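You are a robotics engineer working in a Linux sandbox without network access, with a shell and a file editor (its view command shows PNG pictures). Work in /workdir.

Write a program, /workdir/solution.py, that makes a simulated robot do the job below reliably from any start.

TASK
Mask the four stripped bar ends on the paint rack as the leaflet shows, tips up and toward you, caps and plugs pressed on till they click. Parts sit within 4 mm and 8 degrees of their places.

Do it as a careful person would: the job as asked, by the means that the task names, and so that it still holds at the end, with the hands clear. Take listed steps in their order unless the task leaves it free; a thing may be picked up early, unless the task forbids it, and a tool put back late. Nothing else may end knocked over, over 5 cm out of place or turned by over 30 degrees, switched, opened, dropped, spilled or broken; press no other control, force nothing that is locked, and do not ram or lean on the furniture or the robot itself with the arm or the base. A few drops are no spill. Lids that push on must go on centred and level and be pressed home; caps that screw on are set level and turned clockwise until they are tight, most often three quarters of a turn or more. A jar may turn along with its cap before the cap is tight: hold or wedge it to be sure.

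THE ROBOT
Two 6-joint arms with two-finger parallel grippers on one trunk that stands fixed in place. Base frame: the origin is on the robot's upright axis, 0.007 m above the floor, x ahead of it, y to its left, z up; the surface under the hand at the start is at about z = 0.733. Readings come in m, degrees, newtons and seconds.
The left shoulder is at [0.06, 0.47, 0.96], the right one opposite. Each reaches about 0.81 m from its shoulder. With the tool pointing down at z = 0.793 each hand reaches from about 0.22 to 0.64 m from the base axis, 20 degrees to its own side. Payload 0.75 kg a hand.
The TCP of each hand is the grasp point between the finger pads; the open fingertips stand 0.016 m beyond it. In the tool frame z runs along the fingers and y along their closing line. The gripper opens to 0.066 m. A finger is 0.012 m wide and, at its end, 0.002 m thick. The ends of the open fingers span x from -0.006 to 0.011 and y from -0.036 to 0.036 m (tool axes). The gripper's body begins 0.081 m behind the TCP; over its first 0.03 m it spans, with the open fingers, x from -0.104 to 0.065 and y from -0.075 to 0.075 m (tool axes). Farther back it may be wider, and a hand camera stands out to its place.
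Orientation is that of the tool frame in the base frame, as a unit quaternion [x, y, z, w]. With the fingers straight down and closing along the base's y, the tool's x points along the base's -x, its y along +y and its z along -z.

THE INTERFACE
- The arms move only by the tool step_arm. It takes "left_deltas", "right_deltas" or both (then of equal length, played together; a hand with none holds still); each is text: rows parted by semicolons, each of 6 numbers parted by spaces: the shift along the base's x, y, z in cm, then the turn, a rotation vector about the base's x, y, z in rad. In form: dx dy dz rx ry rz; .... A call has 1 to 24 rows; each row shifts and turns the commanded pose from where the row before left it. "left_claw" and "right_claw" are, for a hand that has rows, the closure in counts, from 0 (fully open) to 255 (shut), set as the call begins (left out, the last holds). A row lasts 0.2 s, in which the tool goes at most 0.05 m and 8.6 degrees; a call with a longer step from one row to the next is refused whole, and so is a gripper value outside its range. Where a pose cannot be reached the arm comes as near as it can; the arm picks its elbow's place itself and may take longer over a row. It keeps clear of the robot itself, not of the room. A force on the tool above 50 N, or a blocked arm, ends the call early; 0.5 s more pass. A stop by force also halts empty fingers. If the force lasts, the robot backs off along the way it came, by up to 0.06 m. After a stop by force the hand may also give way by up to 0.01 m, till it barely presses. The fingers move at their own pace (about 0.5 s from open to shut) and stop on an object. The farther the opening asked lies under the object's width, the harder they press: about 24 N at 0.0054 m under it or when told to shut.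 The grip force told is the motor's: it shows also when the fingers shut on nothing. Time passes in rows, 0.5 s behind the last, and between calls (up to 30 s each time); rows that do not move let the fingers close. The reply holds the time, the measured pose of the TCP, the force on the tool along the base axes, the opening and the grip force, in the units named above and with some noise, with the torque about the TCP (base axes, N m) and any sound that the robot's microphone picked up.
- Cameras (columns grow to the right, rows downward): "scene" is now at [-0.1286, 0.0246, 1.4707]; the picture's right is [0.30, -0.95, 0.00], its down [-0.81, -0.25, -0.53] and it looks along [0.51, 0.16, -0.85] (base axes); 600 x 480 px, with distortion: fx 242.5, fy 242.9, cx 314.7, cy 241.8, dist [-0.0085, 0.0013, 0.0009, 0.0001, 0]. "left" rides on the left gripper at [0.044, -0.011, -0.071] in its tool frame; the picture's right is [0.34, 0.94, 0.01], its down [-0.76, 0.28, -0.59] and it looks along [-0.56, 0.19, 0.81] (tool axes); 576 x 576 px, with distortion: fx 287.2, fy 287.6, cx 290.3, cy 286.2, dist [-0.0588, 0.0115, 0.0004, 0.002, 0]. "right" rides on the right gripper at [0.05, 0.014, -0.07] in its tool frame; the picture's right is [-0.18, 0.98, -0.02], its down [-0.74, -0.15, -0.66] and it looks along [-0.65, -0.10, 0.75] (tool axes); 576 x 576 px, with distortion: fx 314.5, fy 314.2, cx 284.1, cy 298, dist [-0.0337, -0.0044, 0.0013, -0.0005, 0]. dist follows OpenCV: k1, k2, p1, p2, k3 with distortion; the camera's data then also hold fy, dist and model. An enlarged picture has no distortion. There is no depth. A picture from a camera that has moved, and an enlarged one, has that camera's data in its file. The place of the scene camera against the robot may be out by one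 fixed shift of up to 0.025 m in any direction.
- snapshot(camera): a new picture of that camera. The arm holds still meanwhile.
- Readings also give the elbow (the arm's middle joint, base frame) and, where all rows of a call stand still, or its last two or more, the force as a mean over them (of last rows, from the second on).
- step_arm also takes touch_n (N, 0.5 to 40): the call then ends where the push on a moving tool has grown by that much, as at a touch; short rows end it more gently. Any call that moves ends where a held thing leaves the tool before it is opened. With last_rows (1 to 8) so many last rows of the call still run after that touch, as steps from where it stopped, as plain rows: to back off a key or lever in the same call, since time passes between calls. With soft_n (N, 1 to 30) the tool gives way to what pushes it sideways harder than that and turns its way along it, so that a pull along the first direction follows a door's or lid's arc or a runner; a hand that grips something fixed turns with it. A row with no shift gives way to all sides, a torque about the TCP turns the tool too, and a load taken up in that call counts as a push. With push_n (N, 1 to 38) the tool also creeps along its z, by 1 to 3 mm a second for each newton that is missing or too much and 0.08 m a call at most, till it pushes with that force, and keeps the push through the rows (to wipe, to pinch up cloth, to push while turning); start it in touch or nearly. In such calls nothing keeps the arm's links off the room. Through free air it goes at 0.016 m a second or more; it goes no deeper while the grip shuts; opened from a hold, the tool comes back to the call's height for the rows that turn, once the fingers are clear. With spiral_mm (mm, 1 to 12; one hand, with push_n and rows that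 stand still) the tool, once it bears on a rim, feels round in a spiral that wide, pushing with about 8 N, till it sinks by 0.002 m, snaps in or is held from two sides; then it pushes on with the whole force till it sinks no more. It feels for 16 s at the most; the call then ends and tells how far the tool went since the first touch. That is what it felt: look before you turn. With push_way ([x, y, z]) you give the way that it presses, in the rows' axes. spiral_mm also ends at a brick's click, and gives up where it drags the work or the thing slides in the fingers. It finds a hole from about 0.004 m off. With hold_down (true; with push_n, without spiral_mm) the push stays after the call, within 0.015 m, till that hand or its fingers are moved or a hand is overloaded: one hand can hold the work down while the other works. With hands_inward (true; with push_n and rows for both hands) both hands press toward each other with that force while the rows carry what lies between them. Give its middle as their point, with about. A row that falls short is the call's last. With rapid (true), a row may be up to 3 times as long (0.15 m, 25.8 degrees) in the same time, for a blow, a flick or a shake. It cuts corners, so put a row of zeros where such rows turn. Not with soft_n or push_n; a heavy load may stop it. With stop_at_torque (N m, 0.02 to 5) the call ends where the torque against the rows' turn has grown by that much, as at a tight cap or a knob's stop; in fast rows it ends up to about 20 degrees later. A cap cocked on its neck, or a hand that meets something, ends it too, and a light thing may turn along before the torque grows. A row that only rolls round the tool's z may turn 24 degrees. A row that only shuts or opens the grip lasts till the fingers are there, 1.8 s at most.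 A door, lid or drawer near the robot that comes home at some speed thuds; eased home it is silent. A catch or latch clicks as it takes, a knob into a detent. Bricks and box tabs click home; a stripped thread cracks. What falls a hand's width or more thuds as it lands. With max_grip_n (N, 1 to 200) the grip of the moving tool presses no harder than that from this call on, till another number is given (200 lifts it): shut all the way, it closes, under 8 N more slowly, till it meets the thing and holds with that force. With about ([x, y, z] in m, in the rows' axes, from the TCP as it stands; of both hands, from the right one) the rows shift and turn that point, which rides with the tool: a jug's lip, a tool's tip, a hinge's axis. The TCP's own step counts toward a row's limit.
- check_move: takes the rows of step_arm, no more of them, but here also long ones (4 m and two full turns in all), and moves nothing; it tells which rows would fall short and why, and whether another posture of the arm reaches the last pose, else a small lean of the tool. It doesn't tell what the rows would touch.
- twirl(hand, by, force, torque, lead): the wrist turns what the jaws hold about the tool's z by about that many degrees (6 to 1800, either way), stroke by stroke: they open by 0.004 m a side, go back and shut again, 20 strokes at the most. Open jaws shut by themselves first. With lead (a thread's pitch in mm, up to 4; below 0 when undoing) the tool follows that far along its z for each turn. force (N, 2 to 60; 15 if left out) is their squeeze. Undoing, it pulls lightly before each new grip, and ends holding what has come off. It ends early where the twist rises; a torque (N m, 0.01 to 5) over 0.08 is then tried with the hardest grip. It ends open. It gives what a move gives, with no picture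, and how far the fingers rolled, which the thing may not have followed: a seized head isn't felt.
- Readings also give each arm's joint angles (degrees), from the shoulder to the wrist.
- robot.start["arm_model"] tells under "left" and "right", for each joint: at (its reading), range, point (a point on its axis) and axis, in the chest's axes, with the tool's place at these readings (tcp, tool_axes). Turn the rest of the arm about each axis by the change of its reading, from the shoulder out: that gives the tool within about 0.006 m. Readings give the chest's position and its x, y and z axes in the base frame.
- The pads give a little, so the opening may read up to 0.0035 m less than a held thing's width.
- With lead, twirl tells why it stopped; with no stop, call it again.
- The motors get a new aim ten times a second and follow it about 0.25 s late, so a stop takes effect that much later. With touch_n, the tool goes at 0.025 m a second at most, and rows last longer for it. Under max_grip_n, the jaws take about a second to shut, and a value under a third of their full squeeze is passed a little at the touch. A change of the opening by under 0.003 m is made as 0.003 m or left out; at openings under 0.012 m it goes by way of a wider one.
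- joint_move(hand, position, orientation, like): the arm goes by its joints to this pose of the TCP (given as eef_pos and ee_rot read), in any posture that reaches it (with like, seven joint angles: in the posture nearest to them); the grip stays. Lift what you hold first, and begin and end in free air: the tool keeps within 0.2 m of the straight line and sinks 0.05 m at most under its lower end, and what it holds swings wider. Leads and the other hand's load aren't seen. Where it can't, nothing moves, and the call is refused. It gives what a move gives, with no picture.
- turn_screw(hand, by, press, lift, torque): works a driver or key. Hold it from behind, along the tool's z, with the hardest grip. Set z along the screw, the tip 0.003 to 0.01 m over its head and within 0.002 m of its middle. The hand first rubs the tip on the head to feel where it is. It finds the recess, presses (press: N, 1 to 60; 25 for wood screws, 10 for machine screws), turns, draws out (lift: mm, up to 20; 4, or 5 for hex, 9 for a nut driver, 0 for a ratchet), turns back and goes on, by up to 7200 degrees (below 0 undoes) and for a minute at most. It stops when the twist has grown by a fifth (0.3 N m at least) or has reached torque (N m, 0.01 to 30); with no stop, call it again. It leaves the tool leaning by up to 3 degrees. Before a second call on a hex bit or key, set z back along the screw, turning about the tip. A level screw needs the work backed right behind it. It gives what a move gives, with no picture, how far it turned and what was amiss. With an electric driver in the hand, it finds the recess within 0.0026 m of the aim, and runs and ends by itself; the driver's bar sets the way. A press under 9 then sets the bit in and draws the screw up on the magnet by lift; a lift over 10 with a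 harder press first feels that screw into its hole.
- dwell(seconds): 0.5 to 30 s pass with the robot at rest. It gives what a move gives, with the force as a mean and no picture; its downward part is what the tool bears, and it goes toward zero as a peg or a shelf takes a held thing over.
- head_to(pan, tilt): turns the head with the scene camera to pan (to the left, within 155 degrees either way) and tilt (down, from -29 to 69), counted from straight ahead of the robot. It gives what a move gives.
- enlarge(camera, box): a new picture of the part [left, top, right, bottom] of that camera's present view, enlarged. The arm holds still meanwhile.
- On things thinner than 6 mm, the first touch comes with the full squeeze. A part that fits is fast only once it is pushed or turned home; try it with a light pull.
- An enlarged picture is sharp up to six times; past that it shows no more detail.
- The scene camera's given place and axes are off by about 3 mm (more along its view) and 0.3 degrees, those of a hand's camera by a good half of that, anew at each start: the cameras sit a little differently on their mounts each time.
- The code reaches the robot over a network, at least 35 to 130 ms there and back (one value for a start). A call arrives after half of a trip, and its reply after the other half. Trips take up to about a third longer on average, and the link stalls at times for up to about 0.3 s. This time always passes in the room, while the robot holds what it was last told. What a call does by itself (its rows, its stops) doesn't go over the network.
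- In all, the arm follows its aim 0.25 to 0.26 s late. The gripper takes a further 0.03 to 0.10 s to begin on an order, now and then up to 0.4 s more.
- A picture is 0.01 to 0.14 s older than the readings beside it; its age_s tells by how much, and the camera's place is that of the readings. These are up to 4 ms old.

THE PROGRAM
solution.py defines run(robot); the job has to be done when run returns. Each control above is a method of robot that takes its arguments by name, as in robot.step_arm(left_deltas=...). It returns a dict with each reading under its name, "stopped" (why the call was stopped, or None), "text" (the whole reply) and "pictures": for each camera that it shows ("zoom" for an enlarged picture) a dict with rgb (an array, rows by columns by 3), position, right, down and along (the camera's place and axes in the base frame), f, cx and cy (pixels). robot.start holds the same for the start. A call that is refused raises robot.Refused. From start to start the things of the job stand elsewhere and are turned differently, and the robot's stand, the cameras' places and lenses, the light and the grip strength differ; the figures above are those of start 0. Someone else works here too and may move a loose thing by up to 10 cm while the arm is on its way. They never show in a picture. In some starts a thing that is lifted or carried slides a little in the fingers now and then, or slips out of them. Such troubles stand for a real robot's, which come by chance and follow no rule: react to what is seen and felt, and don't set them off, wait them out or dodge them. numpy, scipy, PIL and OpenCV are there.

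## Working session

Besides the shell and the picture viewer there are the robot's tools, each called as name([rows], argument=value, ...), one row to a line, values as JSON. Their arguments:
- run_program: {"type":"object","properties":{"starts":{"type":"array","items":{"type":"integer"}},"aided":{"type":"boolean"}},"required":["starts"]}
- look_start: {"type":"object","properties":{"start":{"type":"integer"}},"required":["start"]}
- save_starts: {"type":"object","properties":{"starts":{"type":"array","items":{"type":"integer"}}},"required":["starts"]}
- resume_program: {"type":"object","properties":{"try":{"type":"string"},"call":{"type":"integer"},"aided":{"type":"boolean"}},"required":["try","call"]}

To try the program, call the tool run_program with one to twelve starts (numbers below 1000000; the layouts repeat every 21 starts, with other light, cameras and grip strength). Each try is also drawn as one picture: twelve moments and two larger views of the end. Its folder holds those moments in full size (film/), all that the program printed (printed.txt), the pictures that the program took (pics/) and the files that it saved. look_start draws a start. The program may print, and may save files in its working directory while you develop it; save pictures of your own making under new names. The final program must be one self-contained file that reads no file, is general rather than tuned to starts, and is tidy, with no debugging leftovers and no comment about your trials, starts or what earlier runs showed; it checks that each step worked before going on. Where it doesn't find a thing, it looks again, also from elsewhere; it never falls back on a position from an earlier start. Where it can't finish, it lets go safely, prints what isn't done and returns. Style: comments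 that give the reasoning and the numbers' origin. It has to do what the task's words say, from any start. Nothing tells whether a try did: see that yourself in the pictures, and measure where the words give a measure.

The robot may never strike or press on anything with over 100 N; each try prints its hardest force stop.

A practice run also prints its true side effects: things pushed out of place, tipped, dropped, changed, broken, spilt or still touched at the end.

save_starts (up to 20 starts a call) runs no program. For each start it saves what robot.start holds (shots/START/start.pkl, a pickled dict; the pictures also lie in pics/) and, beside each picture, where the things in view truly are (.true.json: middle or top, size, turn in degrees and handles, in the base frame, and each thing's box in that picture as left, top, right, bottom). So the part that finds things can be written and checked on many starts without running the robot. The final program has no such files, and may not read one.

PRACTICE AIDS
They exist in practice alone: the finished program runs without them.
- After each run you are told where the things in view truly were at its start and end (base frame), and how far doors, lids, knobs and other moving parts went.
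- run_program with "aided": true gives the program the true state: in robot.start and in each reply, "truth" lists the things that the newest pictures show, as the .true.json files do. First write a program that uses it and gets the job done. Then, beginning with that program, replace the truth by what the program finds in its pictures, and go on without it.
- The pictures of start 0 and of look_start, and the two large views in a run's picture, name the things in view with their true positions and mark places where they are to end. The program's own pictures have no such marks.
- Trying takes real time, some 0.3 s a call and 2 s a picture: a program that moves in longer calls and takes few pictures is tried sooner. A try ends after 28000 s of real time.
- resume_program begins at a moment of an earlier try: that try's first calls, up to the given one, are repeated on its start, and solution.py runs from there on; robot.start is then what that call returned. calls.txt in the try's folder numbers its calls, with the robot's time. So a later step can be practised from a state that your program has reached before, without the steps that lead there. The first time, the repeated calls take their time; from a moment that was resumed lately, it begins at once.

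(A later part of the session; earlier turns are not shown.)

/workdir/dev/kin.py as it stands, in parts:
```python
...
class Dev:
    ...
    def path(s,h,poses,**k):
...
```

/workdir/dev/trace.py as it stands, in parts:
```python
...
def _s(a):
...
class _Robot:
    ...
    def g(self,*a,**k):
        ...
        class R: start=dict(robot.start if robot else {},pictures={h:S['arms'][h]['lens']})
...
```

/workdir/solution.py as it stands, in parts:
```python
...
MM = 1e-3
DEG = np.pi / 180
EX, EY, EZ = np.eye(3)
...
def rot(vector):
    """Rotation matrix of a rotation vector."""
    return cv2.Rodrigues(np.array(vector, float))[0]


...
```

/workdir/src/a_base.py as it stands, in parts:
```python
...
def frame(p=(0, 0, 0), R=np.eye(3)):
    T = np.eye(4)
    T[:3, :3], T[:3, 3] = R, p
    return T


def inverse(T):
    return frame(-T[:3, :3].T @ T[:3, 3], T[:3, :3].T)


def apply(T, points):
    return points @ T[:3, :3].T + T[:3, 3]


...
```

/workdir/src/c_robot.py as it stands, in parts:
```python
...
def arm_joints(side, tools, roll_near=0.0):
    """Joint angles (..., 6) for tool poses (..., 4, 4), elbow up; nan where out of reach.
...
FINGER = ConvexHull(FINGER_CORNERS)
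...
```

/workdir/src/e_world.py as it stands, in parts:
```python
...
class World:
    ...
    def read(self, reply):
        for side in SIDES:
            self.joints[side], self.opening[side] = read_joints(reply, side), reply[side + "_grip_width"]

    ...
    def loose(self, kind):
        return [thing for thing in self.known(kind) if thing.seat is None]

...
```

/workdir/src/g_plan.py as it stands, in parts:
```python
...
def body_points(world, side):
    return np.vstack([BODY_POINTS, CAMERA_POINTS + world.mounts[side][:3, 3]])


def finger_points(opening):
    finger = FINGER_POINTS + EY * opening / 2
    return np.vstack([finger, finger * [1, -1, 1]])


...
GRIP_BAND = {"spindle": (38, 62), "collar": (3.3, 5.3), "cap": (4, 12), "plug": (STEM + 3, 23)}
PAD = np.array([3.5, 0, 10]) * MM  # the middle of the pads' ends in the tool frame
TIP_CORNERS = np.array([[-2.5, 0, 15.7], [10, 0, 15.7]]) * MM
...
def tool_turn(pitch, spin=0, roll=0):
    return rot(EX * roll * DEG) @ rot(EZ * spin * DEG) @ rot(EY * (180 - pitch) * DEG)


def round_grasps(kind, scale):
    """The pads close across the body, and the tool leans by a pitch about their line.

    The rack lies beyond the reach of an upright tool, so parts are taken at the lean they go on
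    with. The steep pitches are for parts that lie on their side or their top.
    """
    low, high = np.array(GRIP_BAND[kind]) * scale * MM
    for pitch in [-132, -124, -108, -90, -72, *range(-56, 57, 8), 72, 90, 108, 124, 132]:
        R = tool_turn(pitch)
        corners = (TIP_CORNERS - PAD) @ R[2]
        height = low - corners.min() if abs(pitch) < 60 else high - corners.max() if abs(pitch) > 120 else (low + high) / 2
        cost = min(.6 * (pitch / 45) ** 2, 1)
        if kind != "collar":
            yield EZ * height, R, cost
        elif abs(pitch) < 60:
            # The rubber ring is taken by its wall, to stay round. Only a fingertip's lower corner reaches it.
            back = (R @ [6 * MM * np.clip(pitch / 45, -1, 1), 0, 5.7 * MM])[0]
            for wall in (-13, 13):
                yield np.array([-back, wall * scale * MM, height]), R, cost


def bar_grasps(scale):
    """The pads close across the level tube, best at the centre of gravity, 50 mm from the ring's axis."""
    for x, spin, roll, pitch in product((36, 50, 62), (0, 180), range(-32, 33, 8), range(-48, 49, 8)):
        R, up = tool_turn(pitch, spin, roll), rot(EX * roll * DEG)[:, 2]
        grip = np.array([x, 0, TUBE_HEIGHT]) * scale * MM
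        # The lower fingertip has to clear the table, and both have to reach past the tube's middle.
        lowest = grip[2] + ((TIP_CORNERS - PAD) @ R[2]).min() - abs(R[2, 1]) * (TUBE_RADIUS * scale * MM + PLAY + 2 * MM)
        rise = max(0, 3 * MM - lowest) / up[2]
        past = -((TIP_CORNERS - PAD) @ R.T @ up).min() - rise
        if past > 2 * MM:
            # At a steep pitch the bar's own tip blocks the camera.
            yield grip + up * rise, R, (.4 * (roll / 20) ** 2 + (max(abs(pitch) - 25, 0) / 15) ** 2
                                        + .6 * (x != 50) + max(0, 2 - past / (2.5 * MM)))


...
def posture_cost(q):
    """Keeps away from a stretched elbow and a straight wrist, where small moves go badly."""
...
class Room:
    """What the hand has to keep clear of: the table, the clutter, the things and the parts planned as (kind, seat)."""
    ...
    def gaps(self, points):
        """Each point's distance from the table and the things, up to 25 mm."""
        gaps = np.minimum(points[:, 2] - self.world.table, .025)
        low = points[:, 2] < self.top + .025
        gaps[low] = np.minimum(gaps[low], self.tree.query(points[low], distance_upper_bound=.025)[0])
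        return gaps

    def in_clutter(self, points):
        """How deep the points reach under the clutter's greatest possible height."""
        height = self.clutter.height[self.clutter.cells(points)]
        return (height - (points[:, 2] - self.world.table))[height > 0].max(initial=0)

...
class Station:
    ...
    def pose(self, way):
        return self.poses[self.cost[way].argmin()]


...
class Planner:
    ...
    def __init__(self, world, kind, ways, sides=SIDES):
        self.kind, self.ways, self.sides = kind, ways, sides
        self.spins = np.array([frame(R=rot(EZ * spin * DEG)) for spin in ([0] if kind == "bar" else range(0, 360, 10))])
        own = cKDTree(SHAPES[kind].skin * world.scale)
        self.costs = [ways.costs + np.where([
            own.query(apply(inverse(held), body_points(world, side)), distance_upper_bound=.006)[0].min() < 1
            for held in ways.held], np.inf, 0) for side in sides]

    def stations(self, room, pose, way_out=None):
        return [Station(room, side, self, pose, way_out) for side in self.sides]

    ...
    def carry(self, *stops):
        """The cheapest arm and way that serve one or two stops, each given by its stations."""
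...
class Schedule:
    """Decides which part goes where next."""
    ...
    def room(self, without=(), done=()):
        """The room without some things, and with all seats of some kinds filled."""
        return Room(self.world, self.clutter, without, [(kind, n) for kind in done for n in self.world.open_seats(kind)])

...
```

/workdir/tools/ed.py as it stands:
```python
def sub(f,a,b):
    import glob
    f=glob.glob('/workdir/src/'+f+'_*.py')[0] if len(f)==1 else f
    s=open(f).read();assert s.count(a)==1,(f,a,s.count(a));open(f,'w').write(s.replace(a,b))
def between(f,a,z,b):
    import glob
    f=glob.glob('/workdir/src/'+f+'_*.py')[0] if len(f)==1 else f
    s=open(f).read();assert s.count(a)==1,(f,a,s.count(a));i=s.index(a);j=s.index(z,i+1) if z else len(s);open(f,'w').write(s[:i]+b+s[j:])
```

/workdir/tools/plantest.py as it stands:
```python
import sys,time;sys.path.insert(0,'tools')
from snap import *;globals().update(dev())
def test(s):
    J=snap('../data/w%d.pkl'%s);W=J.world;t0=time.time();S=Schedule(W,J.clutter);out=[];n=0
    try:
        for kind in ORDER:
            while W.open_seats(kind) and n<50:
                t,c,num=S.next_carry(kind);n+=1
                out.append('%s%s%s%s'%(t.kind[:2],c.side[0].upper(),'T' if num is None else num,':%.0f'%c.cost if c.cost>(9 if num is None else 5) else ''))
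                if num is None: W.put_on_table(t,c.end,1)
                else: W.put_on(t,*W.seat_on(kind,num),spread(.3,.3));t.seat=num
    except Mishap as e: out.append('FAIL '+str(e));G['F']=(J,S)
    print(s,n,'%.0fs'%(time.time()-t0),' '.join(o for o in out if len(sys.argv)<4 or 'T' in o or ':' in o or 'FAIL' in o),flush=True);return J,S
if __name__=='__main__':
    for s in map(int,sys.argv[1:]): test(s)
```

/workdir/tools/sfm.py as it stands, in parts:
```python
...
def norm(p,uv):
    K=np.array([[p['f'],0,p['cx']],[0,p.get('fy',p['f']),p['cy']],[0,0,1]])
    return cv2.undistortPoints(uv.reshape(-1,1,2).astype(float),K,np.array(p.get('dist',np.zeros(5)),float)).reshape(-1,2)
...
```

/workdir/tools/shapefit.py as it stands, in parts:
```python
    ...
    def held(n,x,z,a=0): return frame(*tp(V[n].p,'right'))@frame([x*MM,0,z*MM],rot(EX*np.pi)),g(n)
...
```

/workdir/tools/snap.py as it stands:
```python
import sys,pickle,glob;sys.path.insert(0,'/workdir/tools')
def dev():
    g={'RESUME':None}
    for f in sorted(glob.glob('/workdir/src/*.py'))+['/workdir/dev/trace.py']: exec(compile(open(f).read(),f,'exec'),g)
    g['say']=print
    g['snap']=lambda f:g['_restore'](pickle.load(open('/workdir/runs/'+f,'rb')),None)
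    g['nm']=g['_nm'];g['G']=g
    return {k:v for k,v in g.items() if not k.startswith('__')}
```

```bash
cd /workdir && cat > tmp/t1.py <<'E'
import sys;sys.path.insert(0,'tools')
from plantest import *
import plantest;globals().update(plantest.G)
def why(W,R,P,t):
  for st in P.stations(R,W.pose(t)):
    out=[]
    for w,sp in zip(*np.nonzero(np.isfinite(st.cost))):
        T=st.tools[w,sp];hand=np.vstack([finger_points(st.opening),body_points(W,st.side)]);pts=apply(T,hand);g=R.gaps(pts);tips=hand[:,2]>-.025
        out.append((min(g[tips].min()-.0012,g[~tips].min()-.004),'%s pitch %.0f spin %d post %.1f tip %.1f other %.1f at %s clutter %.0f'%(st.side,np.degrees(np.arctan2(-P.ways.held[w][0,2],-P.ways.held[w][2,2])),sp,st.cost[w,sp],g[tips].min()/MM,g[~tips].min()/MM,(hand[~tips][g[~tips].argmin()]/MM).round(),R.in_clutter(pts)/MM)))
    for o in sorted(out,reverse=True)[:5]: print('  ',o[1])
for s,kind in ((9,'cap'),(8,'collar')):
    J=snap('../data/w%d.pkl'%s);W=J.world;S=Schedule(W,J.clutter);t=max(W.loose(kind),key=lambda t:W.pose(t)[0,3]);P=S.planners[kind];R=S.room([t])
    print(W.pose(t)[:3,3],apply(inverse(W.pose(W.rack)),W.pose(t)[:3,3]),_s(P.carry(P.stations(R,W.pose(t)))));why(W,R,P,t)
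E
export OMP_NUM_THREADS=1; python tmp/t1.py
```

```text
[0.63307968 0.04502827 0.74002163] [0.05004838 0.0441456  0.00003999] none
   left pitch 48 spin 30 post 1.2 tip 0.5 other 2.9 at [  1. -42. -27.] clutter 0
   left pitch 40 spin 32 post 1.4 tip 0.4 other 1.2 at [ 23. -38. -27.] clutter 0
   left pitch -40 spin 15 post 1.5 tip 0.6 other 1.1 at [-25. -28. -52.] clutter 0
   left pitch 56 spin 30 post 0.9 tip 0.8 other 1.0 at [ 51. -14. -67.] clutter 0
   left pitch 56 spin 31 post 1.8 tip 0.4 other 1.0 at [ -5. -42. -26.] clutter 0
[ 0.63011222 -0.05408908  0.73603399] [ 0.05409528 -0.03613785 -0.00000611] carry(right 3.5 pitch 40 from [ 0.63  -0.054  0.736] to [ 0.63  -0.054  0.736])
   right pitch 40 spin 3 post 1.0 tip 1.7 other 5.9 at [ 17.  34. -43.] clutter 0
   right pitch 48 spin 3 post 1.6 tip 1.3 other 4.2 at [ 62.  -2. -67.] clutter 0
   right pitch 48 spin 6 post 1.2 tip 1.2 other 4.1 at [ 62.  -2. -67.] clutter 222
   right pitch -40 spin 23 post 1.5 tip 2.4 other 3.8 at [-113.   25.  -93.] clutter 196
   right pitch 40 spin 5 post 1.6 tip 3.2 other 3.3 at [ 43.  11. -67.] clutter 196
```

```bash
cd /workdir && python - <<'E'
exec(open('tools/ed.py').read())
between('g','''    low, high = np.array(GRIP_BAND''','def bar_grasps','''    low, high = np.array(GRIP_BAND[kind]) * scale * MM
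    for pitch, shallow in product(range(-56, 57, 8), (0, 1)):  # a shallow grip helps where room is short
        R = tool_turn(pitch)
        height = low + shallow * .45 * (high - low) - ((TIP_CORNERS - PAD) @ R[2]).min()
        grip, cost = np.array([shallow * pitch / 24 * MM, 0, height]), .6 * (pitch / 45) ** 2 + shallow
        if kind == "collar":
            # The rubber ring is taken by its wall, to stay round. Only a fingertip's lower corner reaches it.
            back = (R @ [6 * MM * np.clip(pitch / 45, -1, 1), 0, 5.7 * MM])[0]
            yield from ((grip + (-back, wall * scale * MM, 0), R, cost) for wall in (-13, 13))
        else:
            yield grip, R, cost
    for pitch, sign in product((72, 90, 108, 124, 132), () if kind == "collar" else (1, -1)):
        R = tool_turn(pitch * sign)
        yield EZ * (high - ((TIP_CORNERS - PAD) @ R[2]).max() if pitch > 120 else (low + high) / 2), R, 1


''')
sub('g','range(0, 360, 10))])','range(0, 360, 6))])')
E
export OMP_NUM_THREADS=1; python tmp/t1.py; python tools/plantest.py 9 8 7
```

```text
[0.63307968 0.04502827 0.74002163] [0.05004838 0.0441456  0.00003999] none
   left pitch 48 spin 50 post 1.2 tip 0.5 other 2.9 at [  1. -42. -27.] clutter 0
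   left pitch 48 spin 50 post 1.3 tip 0.5 other 2.8 at [  1. -42. -27.] clutter 0
   left pitch 40 spin 52 post 1.6 tip 0.5 other 2.1 at [ 16. -42. -26.] clutter 0
   left pitch 40 spin 52 post 1.8 tip 0.5 other 2.0 at [ 17. -45. -32.] clutter 0
   left pitch 48 spin 51 post 1.0 tip 0.7 other 2.0 at [  1. -42. -27.] clutter 0
[ 0.63011222 -0.05408908  0.73603399] [ 0.05409528 -0.03613785 -0.00000611] carry(right 3.5 pitch 40 from [ 0.63  -0.054  0.736] to [ 0.63  -0.054  0.736])
   right pitch 40 spin 5 post 1.0 tip 2.7 other 6.4 at [ 24.  33. -40.] clutter 0
   right pitch 40 spin 5 post 1.0 tip 1.7 other 5.9 at [ 17.  34. -43.] clutter 0
   right pitch 48 spin 5 post 1.6 tip 1.3 other 4.2 at [ 62.  -2. -67.] clutter 0
   right pitch 48 spin 5 post 1.5 tip 1.2 other 5.2 at [ 62.  -2. -67.] clutter 0
   right pitch 48 spin 10 post 1.2 tip 1.2 other 4.1 at [ 62.  -2. -67.] clutter 222
9 15 24s FAIL there is no way to carry a cap to its place
8 23 30s coRT caLT baLT
7 21 14s caRT
```

```bash
cd /workdir && cat > tmp/t2.py <<'E'
import sys;sys.path.insert(0,'tools')
from snap import *;globals().update(dev())
J=snap('../data/w9.pkl');W=J.world;t=max(W.loose('cap'),key=lambda t:W.pose(t)[0,3]);R=Room(W,J.clutter,[t]);p=W.pose(t)[:3,3]
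near=R.points[np.linalg.norm(R.points-p,axis=1)<.16]
out=[]
for play in(5,3):
 for pitch,az,roll,h,f in product(list(range(24,61,4))+list(range(-48,-23,4)),range(-60,20,4),(-10,0,10),(4,7.5,10),(0,2,4)):
    Rm=rot(EZ*(az+180*(pitch<0))*DEG)@tool_turn(pitch,0,roll);g=p+EZ*(h*MM-((TIP_CORNERS-PAD)@Rm[2]).min())+rot(EZ*az*DEG)@EX*f*MM;T=frame(g-Rm@PAD,Rm)
    q=arm_joints('left',T)
    if not np.isfinite(posture_cost(q)): continue
    L=apply(inverse(T),near);L[:,1]=abs(L[:,1])-(16+play)*MM;d=(L@FINGER.equations[:,:3].T+FINGER.equations[:,3]).max(1)
    out.append((play,roll,round(d.min()/MM,1),pitch,az,h,f,tuple((q/DEG).round().astype(int).tolist()),tuple((L[d.argmin()]/MM).round().astype(int).tolist())))
for play in (5,3):
  for roll in(-10,0,10):
    for h in (4,7.5):
      for o in sorted([o for o in out if o[:2]==(play,roll) and o[5]==h],reverse=True)[:2]: print(o)
E
export OMP_NUM_THREADS=1; python tmp/t2.py; ls data/geo4 | grep png | wc -l
```

```text
(5, -10, np.float64(-2.2), 48, -48, 4, 4, (-31, 68, 46, -45, 27, 46), (10, 4, 5))
(5, -10, np.float64(-2.2), 44, -48, 4, 0, (-31, 69, 42, -37, 33, 38), (8, 3, 7))
(5, -10, np.float64(0.5), 40, -24, 7.5, 4, (-37, 68, 42, 1, 29, -17), (31, 8, -52))
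(5, -10, np.float64(0.0), 40, -28, 7.5, 4, (-36, 68, 42, -5, 29, -8), (24, 10, -33))
(5, 0, np.float64(-3.4), 44, -20, 4, 4, (-40, 69, 42, 29, 30, -41), (26, 17, -50))
(5, 0, np.float64(-3.4), -40, -20, 4, 0, (-40, 69, 41, 24, 34, 144), (-20, 17, -46))
(5, 0, np.float64(-0.4), 44, -20, 7.5, 4, (-40, 68, 42, 29, 30, -40), (28, 17, -48))
(5, 0, np.float64(-0.4), -40, -20, 7.5, 2, (-40, 69, 40, 23, 35, 145), (-17, 5, -39))
(5, 10, np.float64(-2.1), -36, -24, 4, 2, (-36, 69, 40, -1, 34, 165), (-18, 8, -35))
(5, 10, np.float64(-2.3), -44, -48, 4, 0, (-31, 68, 45, -39, 31, -140), (-4, 4, 4))
(5, 10, np.float64(0.7), -36, -24, 7.5, 2, (-36, 68, 40, -1, 35, 165), (-20, 8, -32))
(5, 10, np.float64(-0.3), -36, -20, 7.5, 2, (-37, 69, 40, 4, 35, 157), (-24, 12, -48))
(3, -10, np.float64(-2.2), 44, -44, 4, 4, (-32, 69, 43, -32, 30, 30), (17, 21, -33))
(3, -10, np.float64(-2.3), 48, -48, 4, 4, (-31, 68, 46, -45, 27, 46), (11, 3, 3))
(3, -10, np.float64(0.5), 40, -24, 7.5, 4, (-37, 68, 42, 1, 29, -17), (31, 10, -52))
(3, -10, np.float64(0.3), 48, -48, 7.5, 4, (-31, 68, 46, -45, 28, 46), (13, 4, 6))
(3, 0, np.float64(-3.4), 44, -20, 4, 4, (-40, 69, 42, 29, 30, -41), (26, 19, -50))
(3, 0, np.float64(-3.4), -40, -20, 4, 0, (-40, 69, 41, 24, 34, 144), (-20, 19, -46))
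(3, 0, np.float64(-1.8), 56, -8, 7.5, 0, (-45, 69, 48, 69, 32, -88), (14, 8, -5))
(3, 0, np.float64(-2.2), 44, -20, 7.5, 4, (-40, 68, 42, 29, 30, -40), (22, 7, -42))
(3, 10, np.float64(-2.1), -36, -24, 4, 2, (-36, 69, 40, -1, 34, 165), (-18, 10, -35))
(3, 10, np.float64(-2.1), -40, -44, 4, 0, (-32, 69, 42, -28, 34, -153), (-3, 3, 5))
(3, 10, np.float64(0.7), -36, -24, 7.5, 2, (-36, 68, 40, -1, 35, 165), (-20, 10, -32))
(3, 10, np.float64(0.2), -44, -48, 7.5, 4, (-31, 69, 43, -37, 32, -142), (-5, 6, 8))
40
```

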